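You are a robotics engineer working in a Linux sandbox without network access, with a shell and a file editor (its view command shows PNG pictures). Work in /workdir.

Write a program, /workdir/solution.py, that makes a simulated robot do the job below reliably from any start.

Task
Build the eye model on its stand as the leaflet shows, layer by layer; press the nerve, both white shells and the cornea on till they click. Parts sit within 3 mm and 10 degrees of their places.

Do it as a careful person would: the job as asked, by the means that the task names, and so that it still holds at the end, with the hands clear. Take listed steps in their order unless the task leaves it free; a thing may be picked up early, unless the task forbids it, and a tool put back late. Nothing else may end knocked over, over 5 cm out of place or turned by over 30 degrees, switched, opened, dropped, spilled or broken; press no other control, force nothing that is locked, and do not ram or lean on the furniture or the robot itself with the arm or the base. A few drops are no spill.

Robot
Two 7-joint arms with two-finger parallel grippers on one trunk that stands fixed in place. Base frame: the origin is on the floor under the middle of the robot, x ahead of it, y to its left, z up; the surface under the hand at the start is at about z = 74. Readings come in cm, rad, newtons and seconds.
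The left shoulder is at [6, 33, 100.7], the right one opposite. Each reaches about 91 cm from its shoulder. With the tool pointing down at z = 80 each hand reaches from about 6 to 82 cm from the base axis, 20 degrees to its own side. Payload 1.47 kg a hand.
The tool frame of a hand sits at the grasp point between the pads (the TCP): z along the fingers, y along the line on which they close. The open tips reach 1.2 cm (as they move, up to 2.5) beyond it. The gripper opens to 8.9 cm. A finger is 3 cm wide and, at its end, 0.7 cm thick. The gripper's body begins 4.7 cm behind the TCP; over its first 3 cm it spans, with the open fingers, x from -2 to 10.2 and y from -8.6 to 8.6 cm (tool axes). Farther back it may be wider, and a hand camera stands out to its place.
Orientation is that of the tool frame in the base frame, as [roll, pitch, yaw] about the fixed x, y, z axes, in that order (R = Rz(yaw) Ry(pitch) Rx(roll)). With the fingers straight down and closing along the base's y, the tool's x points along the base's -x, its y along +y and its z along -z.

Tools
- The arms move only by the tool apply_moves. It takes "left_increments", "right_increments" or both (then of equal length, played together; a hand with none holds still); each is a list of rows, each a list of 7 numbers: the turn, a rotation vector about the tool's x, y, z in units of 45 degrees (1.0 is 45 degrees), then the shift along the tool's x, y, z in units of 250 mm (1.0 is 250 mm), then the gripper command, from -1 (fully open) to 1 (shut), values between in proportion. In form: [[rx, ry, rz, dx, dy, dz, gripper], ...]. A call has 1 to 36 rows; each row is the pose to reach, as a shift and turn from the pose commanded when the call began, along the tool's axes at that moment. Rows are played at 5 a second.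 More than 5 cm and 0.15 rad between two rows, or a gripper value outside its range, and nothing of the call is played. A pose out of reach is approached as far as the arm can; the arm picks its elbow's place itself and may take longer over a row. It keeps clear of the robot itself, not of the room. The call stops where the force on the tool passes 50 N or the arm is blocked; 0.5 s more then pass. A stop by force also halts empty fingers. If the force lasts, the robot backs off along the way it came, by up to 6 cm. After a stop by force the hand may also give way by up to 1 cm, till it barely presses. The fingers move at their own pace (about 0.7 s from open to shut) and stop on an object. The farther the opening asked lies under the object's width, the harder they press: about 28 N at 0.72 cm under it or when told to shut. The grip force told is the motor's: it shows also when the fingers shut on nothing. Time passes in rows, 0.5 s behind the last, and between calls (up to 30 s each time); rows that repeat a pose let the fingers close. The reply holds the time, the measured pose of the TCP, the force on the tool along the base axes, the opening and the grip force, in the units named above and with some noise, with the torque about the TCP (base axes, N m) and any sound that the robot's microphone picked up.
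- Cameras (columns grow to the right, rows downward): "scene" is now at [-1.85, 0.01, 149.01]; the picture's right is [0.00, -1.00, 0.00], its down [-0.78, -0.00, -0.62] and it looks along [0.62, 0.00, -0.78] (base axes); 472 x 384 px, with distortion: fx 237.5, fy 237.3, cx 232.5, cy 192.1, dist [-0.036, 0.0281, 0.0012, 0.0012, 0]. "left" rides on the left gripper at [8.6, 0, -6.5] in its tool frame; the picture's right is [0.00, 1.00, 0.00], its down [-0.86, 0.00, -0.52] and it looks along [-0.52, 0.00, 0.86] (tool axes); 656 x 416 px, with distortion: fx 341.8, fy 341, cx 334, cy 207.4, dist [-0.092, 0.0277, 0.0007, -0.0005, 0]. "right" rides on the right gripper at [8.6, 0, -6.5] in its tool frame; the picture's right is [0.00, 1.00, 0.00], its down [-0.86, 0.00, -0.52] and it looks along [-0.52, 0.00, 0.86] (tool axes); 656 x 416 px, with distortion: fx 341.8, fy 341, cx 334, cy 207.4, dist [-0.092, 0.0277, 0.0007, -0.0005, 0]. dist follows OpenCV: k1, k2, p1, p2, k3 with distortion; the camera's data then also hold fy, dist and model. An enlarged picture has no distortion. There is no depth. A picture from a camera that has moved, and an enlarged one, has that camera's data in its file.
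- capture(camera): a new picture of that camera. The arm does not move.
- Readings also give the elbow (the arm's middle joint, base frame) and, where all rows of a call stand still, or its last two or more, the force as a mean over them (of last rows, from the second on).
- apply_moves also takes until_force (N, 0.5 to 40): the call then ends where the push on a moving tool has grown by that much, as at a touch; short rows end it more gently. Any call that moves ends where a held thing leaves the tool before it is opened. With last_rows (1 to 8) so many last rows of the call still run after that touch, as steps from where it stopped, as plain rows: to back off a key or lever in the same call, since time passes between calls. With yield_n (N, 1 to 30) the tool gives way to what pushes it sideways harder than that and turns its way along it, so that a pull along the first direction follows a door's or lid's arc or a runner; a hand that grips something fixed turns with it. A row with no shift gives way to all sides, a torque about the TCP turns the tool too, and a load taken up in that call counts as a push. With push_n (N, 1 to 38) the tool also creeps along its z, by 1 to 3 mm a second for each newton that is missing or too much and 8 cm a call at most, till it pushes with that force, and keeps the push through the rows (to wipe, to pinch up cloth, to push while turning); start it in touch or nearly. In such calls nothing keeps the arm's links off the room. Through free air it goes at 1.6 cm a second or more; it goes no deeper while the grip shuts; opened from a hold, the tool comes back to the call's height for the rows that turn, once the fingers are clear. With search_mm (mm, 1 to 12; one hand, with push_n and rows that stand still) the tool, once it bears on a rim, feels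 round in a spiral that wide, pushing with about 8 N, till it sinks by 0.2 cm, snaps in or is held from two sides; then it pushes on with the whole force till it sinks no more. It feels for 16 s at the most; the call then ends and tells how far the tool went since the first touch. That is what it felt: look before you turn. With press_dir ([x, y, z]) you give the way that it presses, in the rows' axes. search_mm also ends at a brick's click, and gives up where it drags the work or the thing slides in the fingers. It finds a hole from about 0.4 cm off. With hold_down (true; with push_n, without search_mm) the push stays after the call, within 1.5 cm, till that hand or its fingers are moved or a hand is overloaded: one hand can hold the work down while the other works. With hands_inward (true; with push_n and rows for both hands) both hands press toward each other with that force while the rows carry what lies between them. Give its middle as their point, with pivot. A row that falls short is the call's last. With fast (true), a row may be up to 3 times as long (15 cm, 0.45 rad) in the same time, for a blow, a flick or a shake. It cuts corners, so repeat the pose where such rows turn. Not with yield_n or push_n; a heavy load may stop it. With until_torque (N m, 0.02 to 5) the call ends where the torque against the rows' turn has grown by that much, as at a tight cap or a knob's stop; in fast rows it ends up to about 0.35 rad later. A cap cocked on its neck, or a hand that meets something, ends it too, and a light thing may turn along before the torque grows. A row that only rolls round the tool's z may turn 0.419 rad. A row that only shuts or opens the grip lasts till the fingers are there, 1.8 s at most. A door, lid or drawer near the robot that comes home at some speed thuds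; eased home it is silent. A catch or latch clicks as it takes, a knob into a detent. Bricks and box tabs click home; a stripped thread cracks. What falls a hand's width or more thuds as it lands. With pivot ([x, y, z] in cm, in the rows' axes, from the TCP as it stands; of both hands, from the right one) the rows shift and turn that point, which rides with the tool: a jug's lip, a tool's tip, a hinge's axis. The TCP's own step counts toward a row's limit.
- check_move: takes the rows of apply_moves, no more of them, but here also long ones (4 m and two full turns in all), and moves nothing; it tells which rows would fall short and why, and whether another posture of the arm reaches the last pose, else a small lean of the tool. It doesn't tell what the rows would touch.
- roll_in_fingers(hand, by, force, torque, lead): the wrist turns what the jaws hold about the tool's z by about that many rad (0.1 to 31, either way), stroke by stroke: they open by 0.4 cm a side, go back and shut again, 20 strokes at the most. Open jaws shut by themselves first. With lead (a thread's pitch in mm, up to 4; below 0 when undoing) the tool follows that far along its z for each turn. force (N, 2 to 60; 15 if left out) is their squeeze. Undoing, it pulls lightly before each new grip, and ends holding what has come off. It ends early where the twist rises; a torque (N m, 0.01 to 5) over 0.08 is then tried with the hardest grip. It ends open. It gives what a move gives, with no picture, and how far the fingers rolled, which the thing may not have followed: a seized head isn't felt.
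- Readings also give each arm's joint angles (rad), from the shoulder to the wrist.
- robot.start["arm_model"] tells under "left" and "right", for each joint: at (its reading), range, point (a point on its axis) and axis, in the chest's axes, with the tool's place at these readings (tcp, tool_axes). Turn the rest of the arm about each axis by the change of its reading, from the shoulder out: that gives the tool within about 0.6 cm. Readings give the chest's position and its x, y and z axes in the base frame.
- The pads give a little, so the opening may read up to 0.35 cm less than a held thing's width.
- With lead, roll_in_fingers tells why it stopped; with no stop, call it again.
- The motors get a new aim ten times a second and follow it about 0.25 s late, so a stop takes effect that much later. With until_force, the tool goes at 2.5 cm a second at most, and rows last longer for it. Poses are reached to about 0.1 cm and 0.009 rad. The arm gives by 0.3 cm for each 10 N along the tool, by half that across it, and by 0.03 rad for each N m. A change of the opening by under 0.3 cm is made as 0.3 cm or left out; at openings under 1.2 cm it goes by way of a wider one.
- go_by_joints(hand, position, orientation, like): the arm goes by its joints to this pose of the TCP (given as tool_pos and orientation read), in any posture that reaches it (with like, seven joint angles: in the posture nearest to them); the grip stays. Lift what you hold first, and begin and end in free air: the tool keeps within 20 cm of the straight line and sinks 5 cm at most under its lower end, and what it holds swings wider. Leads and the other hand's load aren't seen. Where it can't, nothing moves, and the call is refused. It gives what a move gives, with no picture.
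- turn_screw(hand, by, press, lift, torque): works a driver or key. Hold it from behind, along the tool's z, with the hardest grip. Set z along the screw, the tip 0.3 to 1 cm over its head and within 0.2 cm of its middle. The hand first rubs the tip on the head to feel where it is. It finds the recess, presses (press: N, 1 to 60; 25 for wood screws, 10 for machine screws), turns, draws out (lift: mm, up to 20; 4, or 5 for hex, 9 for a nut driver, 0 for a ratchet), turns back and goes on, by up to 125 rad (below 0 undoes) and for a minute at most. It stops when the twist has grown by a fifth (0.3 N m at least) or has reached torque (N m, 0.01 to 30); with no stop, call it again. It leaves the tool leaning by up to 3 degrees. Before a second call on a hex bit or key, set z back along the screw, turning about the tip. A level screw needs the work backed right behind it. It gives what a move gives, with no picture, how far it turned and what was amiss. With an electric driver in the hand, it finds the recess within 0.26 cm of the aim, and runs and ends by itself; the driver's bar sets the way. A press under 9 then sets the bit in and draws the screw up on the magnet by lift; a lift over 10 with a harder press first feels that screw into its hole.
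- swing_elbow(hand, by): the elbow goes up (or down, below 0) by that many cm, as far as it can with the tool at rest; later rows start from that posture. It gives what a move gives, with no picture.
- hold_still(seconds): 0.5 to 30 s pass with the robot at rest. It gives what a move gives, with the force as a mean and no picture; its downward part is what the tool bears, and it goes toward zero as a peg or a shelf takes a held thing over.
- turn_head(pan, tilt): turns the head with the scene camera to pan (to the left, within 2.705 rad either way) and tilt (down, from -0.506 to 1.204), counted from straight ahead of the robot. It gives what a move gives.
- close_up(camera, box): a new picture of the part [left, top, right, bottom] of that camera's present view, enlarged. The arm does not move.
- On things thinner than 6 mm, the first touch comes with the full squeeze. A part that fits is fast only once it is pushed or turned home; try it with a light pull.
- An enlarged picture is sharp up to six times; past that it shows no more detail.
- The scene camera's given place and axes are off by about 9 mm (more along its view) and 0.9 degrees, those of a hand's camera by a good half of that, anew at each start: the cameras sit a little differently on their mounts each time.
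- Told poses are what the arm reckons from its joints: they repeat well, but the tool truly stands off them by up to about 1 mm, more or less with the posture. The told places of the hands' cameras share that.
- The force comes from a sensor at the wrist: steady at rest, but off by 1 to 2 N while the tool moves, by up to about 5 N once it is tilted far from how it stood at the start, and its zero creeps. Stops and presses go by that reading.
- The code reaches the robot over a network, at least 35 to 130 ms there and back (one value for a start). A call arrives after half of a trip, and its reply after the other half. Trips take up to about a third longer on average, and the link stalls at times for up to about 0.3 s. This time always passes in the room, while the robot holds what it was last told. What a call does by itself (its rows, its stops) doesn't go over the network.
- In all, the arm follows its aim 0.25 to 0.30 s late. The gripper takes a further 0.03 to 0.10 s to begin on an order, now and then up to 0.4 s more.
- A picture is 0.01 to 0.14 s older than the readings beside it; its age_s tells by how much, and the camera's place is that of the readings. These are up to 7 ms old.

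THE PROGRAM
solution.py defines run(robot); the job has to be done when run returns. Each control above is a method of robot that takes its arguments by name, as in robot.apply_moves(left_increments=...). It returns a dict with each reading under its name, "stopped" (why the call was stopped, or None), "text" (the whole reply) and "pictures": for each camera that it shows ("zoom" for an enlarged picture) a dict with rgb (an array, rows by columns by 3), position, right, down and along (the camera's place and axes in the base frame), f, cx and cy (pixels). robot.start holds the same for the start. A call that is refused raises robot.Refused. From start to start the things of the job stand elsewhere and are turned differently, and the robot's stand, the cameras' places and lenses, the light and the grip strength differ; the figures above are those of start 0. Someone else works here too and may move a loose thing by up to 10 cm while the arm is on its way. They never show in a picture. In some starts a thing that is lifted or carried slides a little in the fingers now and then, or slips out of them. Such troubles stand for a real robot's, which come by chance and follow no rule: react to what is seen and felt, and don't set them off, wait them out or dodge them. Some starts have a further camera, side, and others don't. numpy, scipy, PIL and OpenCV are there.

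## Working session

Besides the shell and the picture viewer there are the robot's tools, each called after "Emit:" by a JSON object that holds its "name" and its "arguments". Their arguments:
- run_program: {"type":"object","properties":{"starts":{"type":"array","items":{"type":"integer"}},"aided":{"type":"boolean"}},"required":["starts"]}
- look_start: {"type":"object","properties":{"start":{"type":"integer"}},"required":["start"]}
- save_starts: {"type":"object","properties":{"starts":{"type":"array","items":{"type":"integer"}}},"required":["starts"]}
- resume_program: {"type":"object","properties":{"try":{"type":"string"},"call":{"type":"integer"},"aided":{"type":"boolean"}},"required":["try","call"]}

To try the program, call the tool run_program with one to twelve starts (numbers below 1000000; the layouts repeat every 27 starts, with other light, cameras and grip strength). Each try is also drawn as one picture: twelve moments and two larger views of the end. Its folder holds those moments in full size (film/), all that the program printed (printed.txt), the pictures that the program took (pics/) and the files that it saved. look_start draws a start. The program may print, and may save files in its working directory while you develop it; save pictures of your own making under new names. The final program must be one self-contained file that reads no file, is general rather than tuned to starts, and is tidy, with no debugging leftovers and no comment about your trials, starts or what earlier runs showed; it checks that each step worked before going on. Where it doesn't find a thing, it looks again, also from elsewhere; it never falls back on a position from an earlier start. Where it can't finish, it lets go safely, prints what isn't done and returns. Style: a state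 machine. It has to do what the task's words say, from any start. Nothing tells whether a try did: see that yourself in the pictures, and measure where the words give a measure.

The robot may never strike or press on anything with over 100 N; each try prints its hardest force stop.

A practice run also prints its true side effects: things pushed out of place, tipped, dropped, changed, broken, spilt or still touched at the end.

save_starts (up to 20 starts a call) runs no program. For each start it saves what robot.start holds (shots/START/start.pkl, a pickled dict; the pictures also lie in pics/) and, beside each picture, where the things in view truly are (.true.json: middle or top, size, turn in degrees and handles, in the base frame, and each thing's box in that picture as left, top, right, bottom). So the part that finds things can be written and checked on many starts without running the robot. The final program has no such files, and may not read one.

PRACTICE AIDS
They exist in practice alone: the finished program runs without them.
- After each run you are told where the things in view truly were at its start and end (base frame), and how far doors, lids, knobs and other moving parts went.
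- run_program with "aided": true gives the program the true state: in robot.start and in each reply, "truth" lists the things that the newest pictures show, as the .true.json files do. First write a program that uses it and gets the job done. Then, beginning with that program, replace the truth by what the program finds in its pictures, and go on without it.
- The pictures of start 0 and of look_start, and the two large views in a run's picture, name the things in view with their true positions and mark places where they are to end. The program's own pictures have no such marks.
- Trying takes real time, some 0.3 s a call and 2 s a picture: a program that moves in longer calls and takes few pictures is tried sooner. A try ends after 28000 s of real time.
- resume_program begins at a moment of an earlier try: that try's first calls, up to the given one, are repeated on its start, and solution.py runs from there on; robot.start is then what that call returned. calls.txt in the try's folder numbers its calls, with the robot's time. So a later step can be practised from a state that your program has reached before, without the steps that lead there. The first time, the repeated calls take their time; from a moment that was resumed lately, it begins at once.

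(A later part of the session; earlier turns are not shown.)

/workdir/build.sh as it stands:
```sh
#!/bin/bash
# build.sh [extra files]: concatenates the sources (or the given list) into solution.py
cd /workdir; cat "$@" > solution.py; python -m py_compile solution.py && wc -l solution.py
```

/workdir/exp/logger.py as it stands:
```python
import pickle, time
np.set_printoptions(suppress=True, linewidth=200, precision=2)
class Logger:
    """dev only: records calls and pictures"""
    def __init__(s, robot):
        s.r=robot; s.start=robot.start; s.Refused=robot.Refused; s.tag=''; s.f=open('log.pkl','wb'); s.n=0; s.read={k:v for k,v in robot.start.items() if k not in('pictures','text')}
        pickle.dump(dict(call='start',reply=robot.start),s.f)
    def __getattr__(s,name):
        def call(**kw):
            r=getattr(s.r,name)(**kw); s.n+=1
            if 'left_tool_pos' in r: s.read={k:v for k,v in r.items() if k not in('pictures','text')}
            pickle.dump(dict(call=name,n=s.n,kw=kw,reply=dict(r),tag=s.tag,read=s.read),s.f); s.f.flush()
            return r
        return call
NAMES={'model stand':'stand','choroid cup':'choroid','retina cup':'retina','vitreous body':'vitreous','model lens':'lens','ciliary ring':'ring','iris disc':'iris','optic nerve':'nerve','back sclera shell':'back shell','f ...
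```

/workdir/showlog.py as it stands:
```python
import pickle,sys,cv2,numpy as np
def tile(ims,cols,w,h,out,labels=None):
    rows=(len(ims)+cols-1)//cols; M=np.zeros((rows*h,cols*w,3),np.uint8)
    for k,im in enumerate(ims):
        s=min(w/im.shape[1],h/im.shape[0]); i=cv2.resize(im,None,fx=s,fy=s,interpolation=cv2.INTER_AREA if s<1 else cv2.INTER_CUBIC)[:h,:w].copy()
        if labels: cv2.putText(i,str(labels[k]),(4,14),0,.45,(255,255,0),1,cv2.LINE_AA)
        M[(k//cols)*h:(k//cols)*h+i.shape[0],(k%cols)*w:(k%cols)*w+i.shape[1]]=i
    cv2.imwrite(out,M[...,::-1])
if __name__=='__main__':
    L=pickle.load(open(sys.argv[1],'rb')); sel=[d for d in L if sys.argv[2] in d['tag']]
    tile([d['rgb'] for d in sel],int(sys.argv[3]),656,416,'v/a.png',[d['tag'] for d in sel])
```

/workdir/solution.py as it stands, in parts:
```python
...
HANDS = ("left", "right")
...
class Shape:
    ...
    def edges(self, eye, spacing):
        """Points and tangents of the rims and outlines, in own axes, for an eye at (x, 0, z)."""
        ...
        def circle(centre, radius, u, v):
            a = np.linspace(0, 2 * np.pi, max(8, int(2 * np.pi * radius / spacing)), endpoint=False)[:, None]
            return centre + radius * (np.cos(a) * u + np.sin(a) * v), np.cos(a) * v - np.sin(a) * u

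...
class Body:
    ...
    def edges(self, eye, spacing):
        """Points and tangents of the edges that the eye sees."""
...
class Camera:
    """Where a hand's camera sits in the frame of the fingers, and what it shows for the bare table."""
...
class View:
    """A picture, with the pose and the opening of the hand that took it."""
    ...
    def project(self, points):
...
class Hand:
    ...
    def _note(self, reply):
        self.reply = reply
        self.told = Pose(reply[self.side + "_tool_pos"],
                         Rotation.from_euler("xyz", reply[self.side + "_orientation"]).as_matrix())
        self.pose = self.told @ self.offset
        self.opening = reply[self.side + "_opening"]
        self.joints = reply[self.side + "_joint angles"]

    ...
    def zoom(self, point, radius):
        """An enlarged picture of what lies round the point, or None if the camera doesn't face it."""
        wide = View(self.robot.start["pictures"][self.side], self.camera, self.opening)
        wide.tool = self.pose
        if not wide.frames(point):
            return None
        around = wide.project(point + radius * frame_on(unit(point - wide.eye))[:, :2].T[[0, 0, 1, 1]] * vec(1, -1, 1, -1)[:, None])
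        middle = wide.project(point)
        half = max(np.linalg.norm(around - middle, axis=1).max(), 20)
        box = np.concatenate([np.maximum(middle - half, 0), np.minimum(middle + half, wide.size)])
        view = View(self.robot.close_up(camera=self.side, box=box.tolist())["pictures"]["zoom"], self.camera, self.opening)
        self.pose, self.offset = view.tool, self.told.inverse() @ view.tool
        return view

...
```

Emit:
{"name": "run_program", "arguments": {"starts": [27,29,30,31,32,34,36,37,38,39,40,28], "aided": true}}

```text
start 27: the program ran to its end; ended at 28 s after 42 calls; force stops 0; side effects: none; picture: runs/005_start27/film.png
truly, at the start (base frame, cm): model stand middle [50.6, -2.8, 75.2], turned -33.0 degrees; choroid cup middle [64.6, 14.9, 76.4], turned 61.0 degrees; retina cup middle [67.7, -14.4, 75.6], turned 78.0 degrees; vitreous body middle [50.7, -22.5, 76.2], turned -14.0 degrees; model lens middle [50.5, -17.2, 76.0], turned -90.0 degrees; ciliary ring middle [49.4, 21.5, 75.2], turned -62.0 degrees; iris disc middle [57.2, 13.9, 75.8], turned -98.0 degrees; optic nerve middle [59.1, 24.8, 75.6], turned -126.0 degrees; back sclera shell middle [66.4, 24.8, 76.5], turned -161.0 degrees; front sclera shell middle [66.0, -29.2, 75.8], turned 106.0 degrees; cornea middle [51.3, -29.7, 75.5], turned 165.0 degrees; left model board middle [58.8, 18.2, 74.9], turned -98.0 degrees; right model board middle [56.7, -21.7, 74.8], turned -90.0 degrees; orange t-shirt middle [55.2, 43.7, 76.8], its own corners (two of the hem, then the upper outer ends) [[48.9, 45.5, 74.2], [51.7, 36.8, 74.2], [54.8, 34.1, 74.1], [50.8, 51.9, 74.1]], the middle of its top edge [65.1, 41.6, 74.2], 20% lying open
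truly, at the end (base frame, cm): model stand middle [50.6, -2.8, 75.2], turned -33.0 degrees; choroid cup middle [64.6, 14.9, 76.4], turned 61.0 degrees; retina cup middle [67.7, -14.4, 75.6], turned 78.0 degrees; vitreous body middle [50.7, -22.5, 76.2], turned -14.0 degrees; model lens middle [50.5, -17.2, 76.0], turned -90.0 degrees; ciliary ring middle [49.4, 21.5, 75.2], turned -62.0 degrees; iris disc middle [57.2, 13.9, 75.8], turned -98.0 degrees; optic nerve middle [59.1, 24.8, 75.6], turned -126.0 degrees; back sclera shell middle [66.4, 24.8, 76.5], turned -161.0 degrees; front sclera shell middle [66.0, -29.2, 75.8], turned 106.0 degrees; cornea middle [51.3, -29.7, 75.5], turned 165.0 degrees; orange t-shirt middle [55.2, 43.7, 76.8], its own corners (two of the hem, then the upper outer ends) [[48.9, 45.5, 74.2], [51.7, 36.8, 74.2], [54.8, 34.1, 74.1], [50.8, 51.9, 74.1]], the middle of its top edge [65.1, 41.6, 74.2], 20% lying open; right model board middle [56.7, -21.7, 74.8], turned -90.0 degrees; left model board middle [58.8, 18.2, 74.9], turned -98.0 degrees
left True 2.1 [0.271, -0.473, -0.148, 2.304, -0.068, 1.307, -2.552]
right True 4.1 [0.271, -0.473, -0.148, 2.306, -0.07, 1.307, -2.553]
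True 6.3 [0.274, 0.222, -0.234, 1.656, 0.106, 1.524, -2.944]
True 9.3 [0.4, 0.564, -0.093, 1.222, 0.169, 1.593, -2.669]
True 11.7 [0.74, 0.476, -0.07, 1.772, 0.044, 0.904, -2.316]
True 17.5 [0.278, 0.225, -0.237, 1.655, 0.106, 1.524, -2.941]
True 20.4 [0.398, 0.555, -0.094, 1.23, 0.176, 1.595, -2.677]
True 23.4 [0.677, 0.372, -0.089, 1.936, 0.044, 0.84, -2.395]

start 29: the program ran to its end; ended at 27 s after 41 calls; force stops 0; side effects: none; picture: runs/005_start29/film.png
truly, at the start (base frame, cm): model stand middle [48.7, 11.5, 75.2], turned 87.0 degrees; choroid cup middle [65.8, 23.6, 76.2], turned 81.0 degrees; retina cup middle [67.2, -1.2, 75.7], turned -164.0 degrees; vitreous body middle [56.2, -2.2, 76.2], turned -90.0 degrees; model lens middle [50.5, -2.2, 76.0], turned -90.0 degrees; ciliary ring middle [49.5, 33.4, 75.3], turned 125.0 degrees; iris disc middle [57.6, 25.8, 75.8], turned -81.0 degrees; optic nerve middle [55.6, 29.5, 75.6], turned 169.0 degrees; back sclera shell middle [59.8, 37.5, 76.5], turned 171.0 degrees; front sclera shell middle [60.2, -15.5, 76.1], turned 92.0 degrees; cornea middle [53.5, -8.4, 75.5], turned 40.0 degrees; right model board middle [56.7, -6.7, 74.8], turned -90.0 degrees; left model board middle [57.9, 30.4, 74.9], turned -81.0 degrees
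truly, at the end (base frame, cm): model stand middle [48.7, 11.5, 75.2], turned 87.0 degrees; choroid cup middle [65.8, 23.6, 76.2], turned 81.0 degrees; retina cup middle [67.2, -1.2, 75.7], turned -164.0 degrees; vitreous body middle [56.2, -2.2, 76.2], turned -90.0 degrees; model lens middle [50.5, -2.2, 76.0], turned -90.0 degrees; ciliary ring middle [49.5, 33.4, 75.3], turned 125.0 degrees; optic nerve middle [55.6, 29.5, 75.6], turned 169.0 degrees; back sclera shell middle [59.8, 37.5, 76.5], turned 171.0 degrees; front sclera shell middle [60.2, -15.5, 76.1], turned 92.0 degrees; cornea middle [53.5, -8.4, 75.5], turned 40.0 degrees; left model board middle [57.9, 30.4, 74.9], turned -81.0 degrees; orange t-shirt middle [55.2, 58.7, 76.8], its own corners (two of the hem, then the upper outer ends) [[48.9, 60.5, 74.2], [51.7, 51.8, 74.2], [54.8, 49.1, 74.1], [50.8, 66.9, 74.1]], the middle of its top edge [65.1, 56.6, 74.2], 20% lying open; right model board middle [56.7, -6.7, 74.8], turned -90.0 degrees
left True 1.7 [0.265, -0.473, -0.143, 2.306, -0.07, 1.306, -2.55]
right True 3.8 [0.272, -0.473, -0.152, 2.304, -0.068, 1.309, -2.55]
True 6.0 [0.272, 0.225, -0.232, 1.653, 0.112, 1.525, -2.95]
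True 9.0 [0.4, 0.559, -0.093, 1.229, 0.169, 1.592, -2.67]
True 12.0 [0.532, 0.199, -0.066, 2.182, 0.026, 0.764, -2.519]
True 16.9 [0.276, 0.225, -0.236, 1.651, 0.106, 1.527, -2.944]
True 19.1 [0.403, 0.56, -0.096, 1.227, 0.171, 1.59, -2.667]
True 22.7 [0.829, 0.618, -0.033, 1.545, 0.024, 0.981, -2.182]

start 30: the program ran to its end; ended at 27 s after 42 calls; force stops 0; side effects: none; picture: runs/005_start30/film.png
truly, at the start (base frame, cm): model stand middle [60.4, -2.2, 75.2], turned 73.0 degrees; choroid cup middle [75.3, 16.2, 76.2], turned 103.0 degrees; retina cup middle [63.3, -28.9, 76.2], turned 29.0 degrees; vitreous body middle [67.3, -17.2, 76.2], turned -90.0 degrees; model lens middle [61.6, -17.1, 76.0], turned -90.0 degrees; ciliary ring middle [68.0, 21.5, 75.3], turned 67.0 degrees; iris disc middle [66.3, 13.2, 75.8], turned -93.0 degrees; optic nerve middle [59.2, 16.5, 75.6], turned 25.0 degrees; back sclera shell middle [76.6, 25.2, 76.5], turned 71.0 degrees; front sclera shell middle [72.0, -29.0, 76.1], turned -170.0 degrees; cornea middle [65.2, -22.1, 75.5], turned -101.0 degrees; right model board middle [67.8, -21.7, 74.8], turned -90.0 degrees; left model board middle [67.5, 17.6, 74.9], turned -93.0 degrees
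truly, at the end (base frame, cm): model stand middle [60.4, -2.2, 75.2], turned 73.0 degrees; choroid cup middle [75.3, 16.2, 76.2], turned 103.0 degrees; retina cup middle [63.3, -28.9, 76.2], turned 29.0 degrees; vitreous body middle [67.3, -17.2, 76.2], turned -90.0 degrees; model lens middle [61.6, -17.1, 76.0], turned -90.0 degrees; ciliary ring middle [68.0, 21.5, 75.3], turned 67.0 degrees; iris disc middle [66.3, 13.2, 75.8], turned -93.0 degrees; optic nerve middle [59.2, 16.5, 75.6], turned 25.0 degrees; back sclera shell middle [76.6, 25.2, 76.5], turned 71.0 degrees; front sclera shell middle [72.0, -29.0, 76.1], turned -170.0 degrees; cornea middle [65.2, -22.1, 75.5], turned -101.0 degrees; orange t-shirt middle [65.2, 43.7, 76.8], its own corners (two of the hem, then the upper outer ends) [[58.9, 45.5, 74.2], [61.8, 36.8, 74.2], [64.8, 34.1, 74.1], [60.8, 51.9, 74.1]], the middle of its top edge [75.2, 41.6, 74.2], 20% lying open; right model board middle [67.8, -21.7, 74.8], turned -90.0 degrees; left model board middle [67.5, 17.6, 74.9], turned -93.0 degrees
left True 2.4 [0.265, -0.475, -0.143, 2.306, -0.066, 1.304, -2.548]
right True 5.1 [0.265, -0.473, -0.145, 2.304, -0.068, 1.309, -2.548]
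True 7.3 [0.271, 0.225, -0.23, 1.653, 0.106, 1.531, -2.948]
True 9.7 [0.4, 0.559, -0.091, 1.227, 0.171, 1.595, -2.665]
True 12.8 [0.648, 0.733, -0.101, 1.353, 0.077, 1.061, -2.431]
True 18.1 [0.276, 0.227, -0.232, 1.653, 0.106, 1.522, -2.946]
True 20.4 [0.405, 0.557, -0.093, 1.23, 0.168, 1.587, -2.667]
True 22.9 [0.606, 0.654, -0.117, 1.484, 0.089, 1.014, -2.501]

start 31: the program ran to its end; ended at 28 s after 41 calls; force stops 0; side effects: none; picture: runs/005_start31/film.png
truly, at the start (base frame, cm): model stand middle [55.1, -8.5, 75.2], turned -91.0 degrees; choroid cup middle [55.8, 4.4, 76.2], turned 19.0 degrees; retina cup middle [67.2, -21.8, 76.2], turned -90.0 degrees; vitreous body middle [60.5, -19.3, 76.3], turned 62.0 degrees; model lens middle [55.5, -21.9, 76.0], turned -90.0 degrees; ciliary ring middle [63.7, 17.9, 75.3], turned 66.0 degrees; iris disc middle [62.9, 6.3, 75.8], turned -97.0 degrees; optic nerve middle [58.6, 11.2, 75.6], turned 47.0 degrees; back sclera shell middle [69.7, 2.8, 76.5], turned -51.0 degrees; front sclera shell middle [69.1, -35.1, 75.9], turned -148.0 degrees; cornea middle [54.7, -32.2, 75.7], turned -166.0 degrees; left model board middle [64.4, 10.6, 74.9], turned -97.0 degrees; right model board middle [61.7, -26.4, 74.8], turned -90.0 degrees; orange t-shirt middle [60.2, 38.7, 76.8], its own corners (two of the hem, then the upper outer ends) [[53.9, 40.5, 74.2], [56.8, 31.8, 74.2], [59.8, 29.1, 74.1], [55.8, 46.9, 74.1]], the middle of its top edge [70.2, 36.6, 74.2], 20% lying open
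truly, at the end (base frame, cm): model stand middle [55.1, -8.5, 75.2], turned -91.0 degrees; choroid cup middle [55.8, 4.4, 76.2], turned 19.0 degrees; retina cup middle [67.2, -21.8, 76.2], turned -90.0 degrees; vitreous body middle [60.5, -19.3, 76.3], turned 62.0 degrees; model lens middle [55.5, -21.9, 76.0], turned -90.0 degrees; ciliary ring middle [63.7, 17.9, 75.3], turned 66.0 degrees; iris disc middle [62.9, 6.3, 75.8], turned -97.0 degrees; optic nerve middle [58.6, 11.2, 75.6], turned 47.0 degrees; back sclera shell middle [69.7, 2.8, 76.5], turned -51.0 degrees; front sclera shell middle [69.1, -35.1, 75.9], turned -148.0 degrees; cornea middle [54.7, -32.2, 75.7], turned -166.0 degrees; orange t-shirt middle [60.2, 38.7, 76.8], its own corners (two of the hem, then the upper outer ends) [[53.9, 40.5, 74.2], [56.8, 31.8, 74.2], [59.8, 29.1, 74.1], [55.8, 46.9, 74.1]], the middle of its top edge [70.2, 36.6, 74.2], 20% lying open; right model board middle [61.7, -26.4, 74.8], turned -90.0 degrees; left model board middle [64.4, 10.6, 74.9], turned -97.0 degrees
left True 1.3 [0.264, -0.478, -0.148, 2.307, -0.063, 1.306, -2.559]
right True 3.4 [0.271, -0.475, -0.15, 2.306, -0.068, 1.306, -2.552]
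True 5.0 [0.271, 0.237, -0.223, 1.642, 0.101, 1.531, -2.936]
True 8.1 [0.396, 0.552, -0.086, 1.237, 0.168, 1.585, -2.663]
True 11.0 [0.744, 0.714, -0.056, 1.381, 0.045, 1.047, -2.286]
True 18.0 [0.279, 0.223, -0.237, 1.655, 0.106, 1.525, -2.944]
True 21.1 [0.405, 0.553, -0.096, 1.237, 0.173, 1.585, -2.665]
True 24.1 [0.579, 0.401, -0.124, 1.888, 0.065, 0.855, -2.55]

start 32: the program ran to its end; ended at 29 s after 41 calls; force stops 0; side effects: none; picture: runs/005_start32/film.png
truly, at the start (base frame, cm): model stand middle [47.9, 7.0, 75.2], turned 177.0 degrees; choroid cup middle [66.3, 16.9, 75.8], turned -11.0 degrees; retina cup middle [65.1, -11.0, 76.2], turned 46.0 degrees; vitreous body middle [54.6, -2.8, 76.2], turned 15.0 degrees; model lens middle [49.8, -6.3, 76.0], turned -89.0 degrees; ciliary ring middle [53.5, 27.9, 75.3], turned 144.0 degrees; iris disc middle [55.7, 21.8, 75.8], turned -90.0 degrees; optic nerve middle [61.6, 21.7, 75.6], turned -110.0 degrees; back sclera shell middle [65.6, 30.2, 76.5], turned -142.0 degrees; front sclera shell middle [48.9, -13.7, 76.3], turned 78.0 degrees; cornea middle [48.3, -2.7, 75.5], turned -164.0 degrees; left model board middle [56.7, 26.3, 74.9], turned -90.0 degrees; right model board middle [56.1, -10.6, 74.8], turned -89.0 degrees; orange t-shirt middle [55.2, 53.7, 76.8], its own corners (two of the hem, then the upper outer ends) [[48.9, 55.5, 74.2], [51.8, 46.8, 74.2], [54.8, 44.1, 74.1], [50.8, 61.9, 74.1]], the middle of its top edge [65.2, 51.6, 74.2], 20% lying open
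truly, at the end (base frame, cm): model stand middle [47.9, 7.0, 75.2], turned 177.0 degrees; choroid cup middle [66.3, 16.9, 75.8], turned -11.0 degrees; retina cup middle [65.1, -11.0, 76.2], turned 46.0 degrees; vitreous body middle [54.6, -2.8, 76.2], turned 15.0 degrees; model lens middle [49.8, -6.3, 76.0], turned -89.0 degrees; ciliary ring middle [53.5, 27.9, 75.3], turned 144.0 degrees; iris disc middle [55.7, 21.8, 75.8], turned -90.0 degrees; optic nerve middle [61.6, 21.7, 75.6], turned -110.0 degrees; back sclera shell middle [65.6, 30.2, 76.5], turned -142.0 degrees; front sclera shell middle [48.9, -13.7, 76.3], turned 78.0 degrees; cornea middle [48.3, -2.7, 75.5], turned -164.0 degrees; left model board middle [56.7, 26.3, 74.9], turned -90.0 degrees; orange t-shirt middle [55.2, 53.7, 76.8], its own corners (two of the hem, then the upper outer ends) [[48.9, 55.5, 74.2], [51.8, 46.8, 74.2], [54.8, 44.1, 74.1], [50.8, 61.9, 74.1]], the middle of its top edge [65.2, 51.6, 74.2], 20% lying open; right model board middle [56.1, -10.6, 74.8], turned -89.0 degrees
left True 2.1 [0.264, -0.475, -0.143, 2.306, -0.066, 1.306, -2.552]
right True 4.2 [0.276, -0.473, -0.152, 2.304, -0.07, 1.304, -2.548]
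True 5.7 [0.272, 0.23, -0.229, 1.648, 0.105, 1.527, -2.941]
True 8.6 [0.4, 0.56, -0.089, 1.227, 0.169, 1.59, -2.662]
True 11.5 [0.593, 0.241, -0.038, 2.119, 0.017, 0.784, -2.424]
True 18.1 [0.278, 0.223, -0.239, 1.658, 0.106, 1.525, -2.946]
True 20.8 [0.405, 0.559, -0.098, 1.229, 0.173, 1.592, -2.665]
True 24.2 [0.808, 0.49, -0.049, 1.747, 0.03, 0.904, -2.217]

start 34: the program ran to its end; ended at 20 s after 41 calls; force stops 0; side effects: none; picture: runs/005_start34/film.png
truly, at the start (base frame, cm): model stand middle [66.7, -6.9, 75.2], turned -108.0 degrees; choroid cup middle [71.7, 6.8, 76.2], turned -90.0 degrees; retina cup middle [75.2, -21.8, 76.2], turned 134.0 degrees; vitreous body middle [67.0, -26.2, 76.2], turned 11.0 degrees; model lens middle [60.5, -22.2, 76.0], turned -90.0 degrees; ciliary ring middle [56.7, 16.0, 75.1], turned -114.0 degrees; iris disc middle [65.7, 6.8, 75.8], turned -90.0 degrees; optic nerve middle [64.5, 18.5, 75.6], turned -59.0 degrees; back sclera shell middle [77.6, 18.9, 75.8], turned -98.0 degrees; front sclera shell middle [76.4, -33.4, 75.9], turned 84.0 degrees; cornea middle [57.3, -33.9, 75.5], turned -64.0 degrees; left model board middle [66.7, 11.3, 74.9], turned -90.0 degrees; orange t-shirt middle [65.2, 38.7, 76.8], its own corners (two of the hem, then the upper outer ends) [[58.9, 40.5, 74.2], [61.8, 31.8, 74.2], [64.8, 29.1, 74.1], [60.8, 47.0, 74.1]], the middle of its top edge [75.2, 36.6, 74.2], 20% lying open; right model board middle [66.7, -26.7, 74.8], turned -90.0 degrees
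truly, at the end (base frame, cm): model stand middle [66.7, -6.9, 75.2], turned -108.0 degrees; choroid cup middle [71.7, 6.8, 76.2], turned -90.0 degrees; retina cup middle [75.2, -21.8, 76.2], turned 134.0 degrees; vitreous body middle [67.0, -26.2, 76.2], turned 11.0 degrees; model lens middle [60.5, -22.2, 76.0], turned -90.0 degrees; ciliary ring middle [56.7, 16.0, 75.1], turned -114.0 degrees; iris disc middle [65.7, 6.8, 75.8], turned -90.0 degrees; optic nerve middle [64.5, 18.5, 75.6], turned -59.0 degrees; back sclera shell middle [77.6, 18.9, 75.8], turned -98.0 degrees; front sclera shell middle [76.4, -33.4, 75.9], turned 84.0 degrees; cornea middle [57.3, -33.9, 75.5], turned -64.0 degrees; left model board middle [66.7, 11.3, 74.9], turned -90.0 degrees; right model board middle [66.7, -26.7, 74.8], turned -90.0 degrees; eye model leaflet middle [92.9, -5.8, 87.3], turned -86.0 degrees
left True 1.3 [0.271, -0.476, -0.15, 2.306, -0.07, 1.306, -2.548]
right True 3.3 [0.272, -0.473, -0.15, 2.302, -0.072, 1.311, -2.548]
True 4.9 [0.278, 0.237, -0.236, 1.646, 0.108, 1.531, -2.946]
True 7.2 [0.407, 0.56, -0.096, 1.223, 0.169, 1.593, -2.663]
False 10.4 [0.581, 1.299, -0.056, 0.321, 0.068, 1.527, -2.402]
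True 13.8 [0.281, 0.22, -0.239, 1.658, 0.108, 1.518, -2.941]
False 16.9 [0.377, 0.45, -0.127, 1.381, 0.164, 1.557, -2.738]
False 18.7 [0.4, 0.497, -0.115, 1.4, 0.148, 1.426, -2.723]

start 36: the program ran to its end; ended at 26 s after 41 calls; force stops 0; side effects: none; picture: runs/005_start36/film.png
truly, at the start (base frame, cm): model stand middle [63.0, 6.8, 75.2], turned -110.0 degrees; choroid cup middle [70.5, 19.4, 76.2], turned -30.0 degrees; retina cup middle [72.2, -9.4, 75.7], turned -64.0 degrees; vitreous body middle [60.9, -9.4, 76.3], turned -116.0 degrees; model lens middle [55.5, -6.8, 76.0], turned -94.0 degrees; ciliary ring middle [55.8, 31.1, 75.3], turned -180.0 degrees; iris disc middle [62.0, 21.9, 75.8], turned -90.0 degrees; optic nerve middle [61.4, 27.2, 75.6], turned -86.0 degrees; back sclera shell middle [70.2, 34.8, 76.5], turned 37.0 degrees; front sclera shell middle [65.6, -16.3, 76.1], turned -94.0 degrees; cornea middle [53.1, -18.6, 75.5], turned 146.0 degrees; right model board middle [61.4, -11.8, 74.8], turned -94.0 degrees; left model board middle [63.0, 26.4, 74.9], turned -90.0 degrees
truly, at the end (base frame, cm): model stand middle [63.0, 6.8, 75.2], turned -110.0 degrees; choroid cup middle [70.5, 19.4, 76.2], turned -30.0 degrees; retina cup middle [72.2, -9.4, 75.7], turned -64.0 degrees; vitreous body middle [60.9, -9.4, 76.3], turned -116.0 degrees; model lens middle [55.5, -6.8, 76.0], turned -94.0 degrees; ciliary ring middle [55.8, 31.1, 75.3], turned -180.0 degrees; iris disc middle [62.0, 21.9, 75.8], turned -90.0 degrees; optic nerve middle [61.4, 27.2, 75.6], turned -86.0 degrees; back sclera shell middle [70.2, 34.8, 76.5], turned 37.0 degrees; front sclera shell middle [65.6, -16.3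, 76.1], turned -94.0 degrees; cornea middle [53.1, -18.6, 75.5], turned 146.0 degrees; left model board middle [63.0, 26.4, 74.9], turned -90.0 degrees; orange t-shirt middle [60.2, 53.7, 76.8], its own corners (two of the hem, then the upper outer ends) [[53.9, 55.5, 74.2], [56.7, 46.8, 74.2], [59.8, 44.1, 74.1], [55.8, 61.9, 74.1]], the middle of its top edge [70.1, 51.6, 74.2], 20% lying open; right model board middle [61.4, -11.8, 74.8], turned -94.0 degrees
left True 1.6 [0.269, -0.478, -0.15, 2.309, -0.066, 1.306, -2.553]
right True 4.3 [0.271, -0.475, -0.147, 2.306, -0.072, 1.309, -2.548]
True 5.9 [0.278, 0.232, -0.234, 1.649, 0.101, 1.527, -2.941]
True 8.2 [0.4, 0.559, -0.094, 1.229, 0.175, 1.593, -2.67]
True 10.3 [0.539, 0.654, -0.14, 1.487, 0.099, 1.007, -2.594]
True 15.9 [0.274, 0.232, -0.236, 1.644, 0.112, 1.527, -2.95]
True 18.1 [0.403, 0.557, -0.094, 1.229, 0.173, 1.59, -2.667]
True 21.5 [0.654, 0.97, -0.093, 0.935, 0.084, 1.246, -2.389]

start 37: the program ran to its end; ended at 25 s after 41 calls; force stops 0; side effects: none; picture: runs/005_start37/film.png
truly, at the start (base frame, cm): model stand middle [51.8, 8.1, 75.2], turned -110.0 degrees; choroid cup middle [64.9, 19.5, 76.2], turned -174.0 degrees; retina cup middle [48.0, -20.3, 76.2], turned -105.0 degrees; vitreous body middle [66.1, -9.0, 76.2], turned -8.0 degrees; model lens middle [51.5, -7.8, 76.0], turned -100.0 degrees; ciliary ring middle [48.7, 34.6, 75.3], turned -167.0 degrees; iris disc middle [55.0, 22.9, 75.8], turned -88.0 degrees; optic nerve middle [54.6, 28.0, 75.6], turned -72.0 degrees; back sclera shell middle [66.7, 30.0, 75.8], turned 68.0 degrees; front sclera shell middle [56.5, -16.3, 76.1], turned 22.0 degrees; cornea middle [49.1, -11.7, 75.5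], turned 3.0 degrees; right model board middle [56.8, -13.3, 74.8], turned -100.0 degrees; left model board middle [55.8, 27.5, 74.9], turned -88.0 degrees; orange t-shirt middle [55.2, 53.7, 76.8], its own corners (two of the hem, then the upper outer ends) [[48.9, 55.5, 74.2], [51.7, 46.8, 74.2], [54.8, 44.1, 74.1], [50.8, 61.9, 74.1]], the middle of its top edge [65.1, 51.6, 74.2], 20% lying open
truly, at the end (base frame, cm): model stand middle [51.8, 8.1, 75.2], turned -110.0 degrees; choroid cup middle [64.9, 19.5, 76.2], turned -174.0 degrees; retina cup middle [48.0, -20.3, 76.2], turned -105.0 degrees; vitreous body middle [66.1, -9.0, 76.2], turned -8.0 degrees; model lens middle [51.5, -7.8, 76.0], turned -100.0 degrees; ciliary ring middle [48.7, 34.6, 75.3], turned -167.0 degrees; iris disc middle [55.0, 22.9, 75.8], turned -88.0 degrees; optic nerve middle [54.6, 28.0, 75.6], turned -72.0 degrees; back sclera shell middle [66.7, 30.0, 75.8], turned 68.0 degrees; front sclera shell middle [56.5, -16.3, 76.1], turned 22.0 degrees; cornea middle [49.1, -11.7, 75.5], turned 3.0 degrees; left model board middle [55.8, 27.5, 74.9], turned -88.0 degrees; orange t-shirt middle [55.2, 53.7, 76.8], its own corners (two of the hem, then the upper outer ends) [[48.9, 55.5, 74.2], [51.7, 46.8, 74.2], [54.8, 44.1, 74.1], [50.8, 61.9, 74.1]], the middle of its top edge [65.1, 51.6, 74.2], 20% lying open; right model board middle [56.8, -13.3, 74.8], turned -100.0 degrees
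left True 1.8 [0.271, -0.476, -0.15, 2.309, -0.07, 1.306, -2.55]
right True 3.9 [0.269, -0.476, -0.147, 2.306, -0.072, 1.307, -2.546]
True 5.3 [0.281, 0.23, -0.237, 1.646, 0.106, 1.527, -2.943]
True 8.3 [0.4, 0.56, -0.096, 1.225, 0.178, 1.597, -2.669]
True 10.7 [0.618, 0.319, -0.122, 2.011, 0.051, 0.813, -2.505]
True 15.2 [0.279, 0.232, -0.237, 1.648, 0.11, 1.529, -2.948]
True 17.4 [0.407, 0.559, -0.098, 1.227, 0.173, 1.592, -2.667]
True 20.1 [0.78, 0.609, -0.056, 1.559, 0.042, 0.977, -2.257]

start 38: the program ran to its end; ended at 25 s after 42 calls; force stops 0; side effects: none; picture: runs/005_start38/film.png
truly, at the start (base frame, cm): model stand middle [56.2, 2.2, 75.2], turned -89.0 degrees; choroid cup middle [62.8, 13.0, 76.2], turned 26.0 degrees; retina cup middle [56.7, -18.9, 76.2], turned -87.0 degrees; vitreous body middle [55.3, -11.7, 76.2], turned -87.0 degrees; model lens middle [49.6, -12.0, 76.0], turned -87.0 degrees; ciliary ring middle [49.2, 27.0, 75.3], turned -176.0 degrees; iris disc middle [55.7, 17.2, 75.8], turned -95.0 degrees; optic nerve middle [63.4, 26.4, 75.6], turned 140.0 degrees; back sclera shell middle [56.6, 25.2, 76.5], turned 44.0 degrees; front sclera shell middle [65.3, -23.1, 75.9], turned -19.0 degrees; cornea middle [46.3, -22.8, 75.2], turned -126.0 degrees; right model board middle [56.1, -16.1, 74.8], turned -87.0 degrees; left model board middle [57.1, 21.6, 74.9], turned -95.0 degrees; orange t-shirt middle [55.2, 48.7, 76.8], its own corners (two of the hem, then the upper outer ends) [[48.9, 50.5, 74.2], [51.7, 41.8, 74.2], [54.8, 39.1, 74.1], [50.8, 56.9, 74.1]], the middle of its top edge [65.1, 46.6, 74.2], 20% lying open
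truly, at the end (base frame, cm): model stand middle [56.2, 2.2, 75.2], turned -89.0 degrees; choroid cup middle [62.8, 13.0, 76.2], turned 26.0 degrees; retina cup middle [56.7, -18.9, 76.2], turned -87.0 degrees; vitreous body middle [55.3, -11.7, 76.2], turned -87.0 degrees; model lens middle [49.6, -12.0, 76.0], turned -87.0 degrees; ciliary ring middle [49.2, 27.0, 75.3], turned -176.0 degrees; iris disc middle [55.7, 17.2, 75.8], turned -95.0 degrees; optic nerve middle [63.4, 26.4, 75.6], turned 140.0 degrees; back sclera shell middle [56.6, 25.2, 76.5], turned 44.0 degrees; front sclera shell middle [65.3, -23.1, 75.9], turned -19.0 degrees; cornea middle [46.3, -22.8, 75.2], turned -126.0 degrees; orange t-shirt middle [55.2, 48.7, 76.8], its own corners (two of the hem, then the upper outer ends) [[48.9, 50.5, 74.2], [51.7, 41.8, 74.2], [54.8, 39.1, 74.1], [50.8, 56.9, 74.1]], the middle of its top edge [65.1, 46.6, 74.2], 20% lying open; left model board middle [57.1, 21.6, 74.9], turned -95.0 degrees; right model board middle [56.1, -16.1, 74.8], turned -87.0 degrees
left True 1.3 [0.269, -0.482, -0.148, 2.313, -0.07, 1.302, -2.55]
right True 3.4 [0.271, -0.475, -0.147, 2.306, -0.072, 1.307, -2.545]
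True 5.5 [0.278, 0.227, -0.234, 1.651, 0.103, 1.525, -2.943]
True 8.3 [0.398, 0.559, -0.094, 1.232, 0.176, 1.587, -2.672]
True 10.5 [0.641, 0.525, -0.105, 1.693, 0.066, 0.93, -2.461]
True 16.2 [0.279, 0.232, -0.241, 1.648, 0.113, 1.529, -2.948]
True 18.3 [0.407, 0.559, -0.099, 1.227, 0.175, 1.59, -2.672]
True 20.5 [0.689, 0.607, -0.098, 1.562, 0.065, 0.976, -2.393]

start 39: the program ran to its end; ended at 34 s after 40 calls; force stops 0; side effects: none; picture: runs/005_start39/film.png
truly, at the start (base frame, cm): model stand middle [48.3, 13.3, 75.2], turned -8.0 degrees; choroid cup middle [59.6, 27.1, 76.2], turned -89.0 degrees; retina cup middle [63.9, 1.1, 76.2], turned -112.0 degrees; vitreous body middle [55.1, -2.8, 76.2], turned -87.0 degrees; model lens middle [49.4, -3.2, 76.0], turned -87.0 degrees; ciliary ring middle [47.0, 40.3, 75.2], turned -93.0 degrees; iris disc middle [53.6, 27.0, 75.8], turned -89.0 degrees; optic nerve middle [51.3, 30.8, 75.6], turned -160.0 degrees; back sclera shell middle [62.4, 37.4, 76.5], turned 65.0 degrees; front sclera shell middle [64.7, -8.4, 76.1], turned 118.0 degrees; cornea middle [50.2, -10.9, 75.7], turned -51.0 degrees; right model board middle [55.9, -7.3, 74.8], turned -87.0 degrees; left model board middle [54.6, 31.6, 74.9], turned -89.0 degrees; orange t-shirt middle [55.2, 58.7, 76.8], its own corners (two of the hem, then the upper outer ends) [[48.9, 60.5, 74.2], [51.7, 51.8, 74.2], [54.8, 49.1, 74.1], [50.8, 66.9, 74.1]], the middle of its top edge [65.1, 56.6, 74.2], 20% lying open; eye model leaflet middle [80.9, 20.1, 87.3], turned -82.0 degrees
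truly, at the end (base frame, cm): model stand middle [48.3, 13.3, 75.2], turned -8.0 degrees; choroid cup middle [59.6, 27.1, 76.2], turned -89.0 degrees; retina cup middle [63.9, 1.1, 76.2], turned -112.0 degrees; vitreous body middle [55.1, -2.8, 76.2], turned -87.0 degrees; model lens middle [49.4, -3.2, 76.0], turned -87.0 degrees; ciliary ring middle [47.0, 40.3, 75.2], turned -93.0 degrees; iris disc middle [53.6, 27.0, 75.8], turned -89.0 degrees; optic nerve middle [51.3, 30.8, 75.6], turned -160.0 degrees; back sclera shell middle [62.4, 37.4, 76.5], turned 65.0 degrees; front sclera shell middle [64.7, -8.4, 76.1], turned 118.0 degrees; cornea middle [50.2, -10.9, 75.7], turned -51.0 degrees; left model board middle [54.6, 31.6, 74.9], turned -89.0 degrees; orange t-shirt middle [55.2, 58.7, 76.8], its own corners (two of the hem, then the upper outer ends) [[48.9, 60.5, 74.2], [51.7, 51.8, 74.2], [54.8, 49.1, 74.1], [50.8, 66.9, 74.1]], the middle of its top edge [65.1, 56.6, 74.2], 20% lying open; right model board middle [55.9, -7.3, 74.8], turned -87.0 degrees
left True 6.9 [0.29, -0.476, -0.166, 2.306, -0.073, 1.309, -2.545]
right True 8.2 [0.267, -0.478, -0.152, 2.309, -0.066, 1.304, -2.553]
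True 10.5 [0.293, 0.227, -0.255, 1.653, 0.108, 1.524, -2.946]
True 13.9 [0.412, 0.557, -0.11, 1.234, 0.183, 1.587, -2.674]
True 16.4 [0.531, 0.162, -0.094, 2.227, 0.024, 0.756, -2.552]
True 22.1 [0.278, 0.23, -0.23, 1.649, 0.105, 1.531, -2.939]
True 25.4 [0.401, 0.552, -0.093, 1.239, 0.166, 1.587, -2.672]
True 28.7 [0.848, 0.649, -0.019, 1.489, 0.021, 1.005, -2.145]

start 40: the program ran to its end; ended at 27 s after 42 calls; force stops 0; side effects: none; picture: runs/005_start40/film.png
truly, at the start (base frame, cm): model stand middle [62.1, 2.9, 75.2], turned -75.0 degrees; choroid cup middle [76.9, 16.2, 76.2], turned 6.0 degrees; retina cup middle [75.5, -12.1, 76.2], turned -33.0 degrees; vitreous body middle [66.8, -13.0, 76.2], turned -74.0 degrees; model lens middle [61.3, -14.6, 76.0], turned -74.0 degrees; ciliary ring middle [66.9, 28.3, 75.3], turned 54.0 degrees; iris disc middle [67.2, 16.6, 75.8], turned -87.0 degrees; optic nerve middle [60.0, 29.9, 75.4], turned 104.0 degrees; back sclera shell middle [59.0, 17.8, 76.5], turned -154.0 degrees; front sclera shell middle [73.3, -24.4, 76.1], turned 104.0 degrees; cornea middle [69.4, -19.4, 75.5], turned -168.0 degrees; left model board middle [68.0, 21.2, 74.9], turned -87.0 degrees; orange t-shirt middle [65.2, 48.7, 76.8], its own corners (two of the hem, then the upper outer ends) [[58.9, 50.5, 74.2], [61.7, 41.8, 74.2], [64.8, 39.1, 74.1], [60.8, 57.0, 74.1]], the middle of its top edge [75.1, 46.6, 74.2], 20% lying open; right model board middle [68.5, -17.2, 74.8], turned -74.0 degrees
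truly, at the end (base frame, cm): model stand middle [62.1, 2.9, 75.2], turned -75.0 degrees; choroid cup middle [76.9, 16.2, 76.2], turned 6.0 degrees; retina cup middle [75.5, -12.1, 76.2], turned -33.0 degrees; vitreous body middle [66.8, -13.0, 76.2], turned -74.0 degrees; model lens middle [61.3, -14.6, 76.0], turned -74.0 degrees; ciliary ring middle [66.9, 28.3, 75.3], turned 54.0 degrees; iris disc middle [67.2, 16.6, 75.8], turned -87.0 degrees; optic nerve middle [60.0, 29.9, 75.4], turned 104.0 degrees; back sclera shell middle [59.0, 17.8, 76.5], turned -154.0 degrees; front sclera shell middle [73.3, -24.4, 76.1], turned 104.0 degrees; cornea middle [69.4, -19.4, 75.5], turned -168.0 degrees; orange t-shirt middle [65.2, 48.7, 76.8], its own corners (two of the hem, then the upper outer ends) [[58.9, 50.5, 74.2], [61.7, 41.8, 74.2], [64.8, 39.1, 74.1], [60.8, 57.0, 74.1]], the middle of its top edge [75.1, 46.6, 74.2], 20% lying open; left model board middle [68.0, 21.2, 74.9], turned -87.0 degrees; right model board middle [68.5, -17.2, 74.8], turned -74.0 degrees
left True 2.1 [0.265, -0.475, -0.147, 2.306, -0.065, 1.307, -2.55]
right True 4.2 [0.269, -0.476, -0.147, 2.306, -0.072, 1.307, -2.546]
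True 6.4 [0.278, 0.225, -0.23, 1.653, 0.101, 1.524, -2.943]
True 9.4 [0.398, 0.557, -0.091, 1.23, 0.175, 1.595, -2.672]
True 12.5 [0.583, 0.689, -0.12, 1.429, 0.093, 1.03, -2.522]
True 17.5 [0.279, 0.23, -0.237, 1.651, 0.11, 1.524, -2.944]
True 19.8 [0.405, 0.564, -0.096, 1.218, 0.175, 1.602, -2.669]
True 22.8 [0.637, 0.819, -0.108, 1.204, 0.091, 1.129, -2.445]

start 28: the program ran to its end; ended at 34 s after 42 calls; force stops 0; side effects: none; picture: runs/005_start28/film.png
truly, at the start (base frame, cm): model stand middle [64.7, -2.7, 75.2], turned -2.0 degrees; choroid cup middle [69.6, 8.6, 76.2], turned -36.0 degrees; retina cup middle [69.2, -17.7, 76.2], turned -95.0 degrees; vitreous body middle [63.2, -17.1, 76.2], turned -95.0 degrees; model lens middle [57.5, -16.6, 76.0], turned -95.0 degrees; ciliary ring middle [54.0, 10.2, 75.3], turned -163.0 degrees; iris disc middle [62.0, 11.5, 75.8], turned -85.0 degrees; optic nerve middle [44.5, 19.5, 74.8], turned 20.0 degrees; back sclera shell middle [64.9, 22.1, 76.5], turned -70.0 degrees; front sclera shell middle [63.6, -26.8, 76.1], turned -175.0 degrees; cornea middle [54.9, -29.3, 75.5], turned 145.0 degrees; right model board middle [63.3, -21.7, 74.8], turned -95.0 degrees; orange t-shirt middle [60.2, 43.7, 76.8], its own corners (two of the hem, then the upper outer ends) [[53.9, 45.5, 74.2], [56.7, 36.8, 74.2], [59.8, 34.1, 74.1], [55.8, 51.9, 74.1]], the middle of its top edge [70.1, 41.6, 74.2], 20% lying open
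truly, at the end (base frame, cm): model stand middle [64.7, -2.7, 75.2], turned -2.0 degrees; choroid cup middle [69.6, 8.6, 76.2], turned -36.0 degrees; retina cup middle [69.2, -17.7, 76.2], turned -95.0 degrees; vitreous body middle [63.2, -17.1, 76.2], turned -95.0 degrees; model lens middle [57.5, -16.6, 76.0], turned -95.0 degrees; ciliary ring middle [54.0, 10.2, 75.3], turned -163.0 degrees; iris disc middle [62.0, 11.5, 75.8], turned -85.0 degrees; optic nerve middle [44.5, 19.5, 74.8], turned 20.0 degrees; back sclera shell middle [64.9, 22.1, 76.5], turned -70.0 degrees; front sclera shell middle [63.6, -26.8, 76.1], turned -175.0 degrees; cornea middle [54.9, -29.3, 75.5], turned 145.0 degrees; orange t-shirt middle [60.2, 43.7, 76.8], its own corners (two of the hem, then the upper outer ends) [[53.9, 45.5, 74.2], [56.7, 36.8, 74.2], [59.8, 34.1, 74.1], [55.8, 51.9, 74.1]], the middle of its top edge [70.1, 41.6, 74.2], 20% lying open; right model board middle [63.3, -21.7, 74.8], turned -95.0 degrees; left model board middle [62.6, 16.1, 74.9], turned -85.0 degrees
left True 6.4 [0.274, -0.475, -0.15, 2.304, -0.073, 1.307, -2.541]
right True 8.4 [0.274, -0.471, -0.15, 2.302, -0.072, 1.309, -2.546]
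True 10.7 [0.281, 0.227, -0.241, 1.653, 0.113, 1.527, -2.953]
True 14.2 [0.407, 0.559, -0.103, 1.23, 0.173, 1.588, -2.667]
True 17.8 [0.611, 0.918, -0.113, 1.028, 0.098, 1.204, -2.464]
True 24.3 [0.283, 0.229, -0.243, 1.651, 0.11, 1.527, -2.946]
True 27.0 [0.408, 0.55, -0.103, 1.239, 0.173, 1.587, -2.67]
True 29.5 [0.564, 0.782, -0.131, 1.271, 0.105, 1.093, -2.543]
```

```bash
cd /workdir
tail -22 runs/005_start34/calls.txt | cut -c1-330 | grep -v close_up
cat > dev.py <<'E'
import glob,pickle,sys,time
for _f in sorted(glob.glob('/workdir/src/*.py')): exec(compile(open(_f).read(),_f,'exec'))
from showlog import tile
np.set_printoptions(suppress=True,linewidth=200,precision=2)
NAMES={'model stand':'stand','choroid cup':'choroid','retina cup':'retina','vitreous body':'vitreous','model lens':'lens','ciliary ring':'ring','iris disc':'iris','optic nerve':'nerve','back sclera shell':'back shell','front sclera shell':'front shell','cornea':'cornea'}
def entries(run):
    with open(f'/workdir/runs/{run}/log.pkl','rb') as f:
        while True:
            try: yield pickle.load(f)
            except (EOFError,pickle.UnpicklingError): return
def load(run):
    cams={h:Camera() for h in HANDS}; views=[]; T={}
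    for e in entries(run):
        r=e['reply']
        for t in r.get('truth') or []: T.setdefault(NAMES.get(t['name'],t['name']),t)
        if e['call'] in('capture','close_up'):
            h=e['kw']['camera']; d=r['pictures'][h if e['call']=='capture' else 'zoom']
            v=View(d,cams[h],e['read'][h+'_opening']); v.rgb=d['rgb']; v.tag=e['tag']; v.side=h; v.n=e['n']; v.wide=e['call']=='capture'; v.truth={NAMES.get(t['name'],t['name']):t for t in r.get('truth') or []}; views.append(v)
    return views,cams,T
def draw(v,bodies,k=1,cols=((0,255,0),(255,0,255),(0,255,255),(255,255,0))):
    im=cv2.resize(v.rgb,None,fx=k,fy=k,interpolation=cv2.INTER_CUBIC)
    for i,b in enumerate(bodies):
        P=b.edges(v.eye,.15)[0] if hasattr(b,'edges') else b
        for u in (v.project(P)+.5)*k-.5: cv2.circle(im,(int(u[0]*16),int(u[1]*16)),18,cols[i%len(cols)],-1,cv2.LINE_AA,4)
    return im
RUNS5=[f'005_start{s}' for s in (27,28,29,30,31,32,34,36,37,38,39,40)]
E
python - <<'E'
from dev import *
ims=[];lab=[]
for run in ('005_start34','005_start38','005_start39'):
    views,cams,T=load(run)
    for v in views:
        if v.wide and 'survey' in v.tag: ims.append(v.rgb); lab.append(run[4:]+v.side+v.tag)
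tile(ims,4,480,305,'v/a.png',lab)
E
```

```text
21 11.6 s apply_moves
22 13.8 s apply_moves
23 13.9 s capture
30 16.9 s apply_moves
31 16.9 s capture
38 18.7 s apply_moves
39 18.8 s capture
41 19.9 s apply_moves
```

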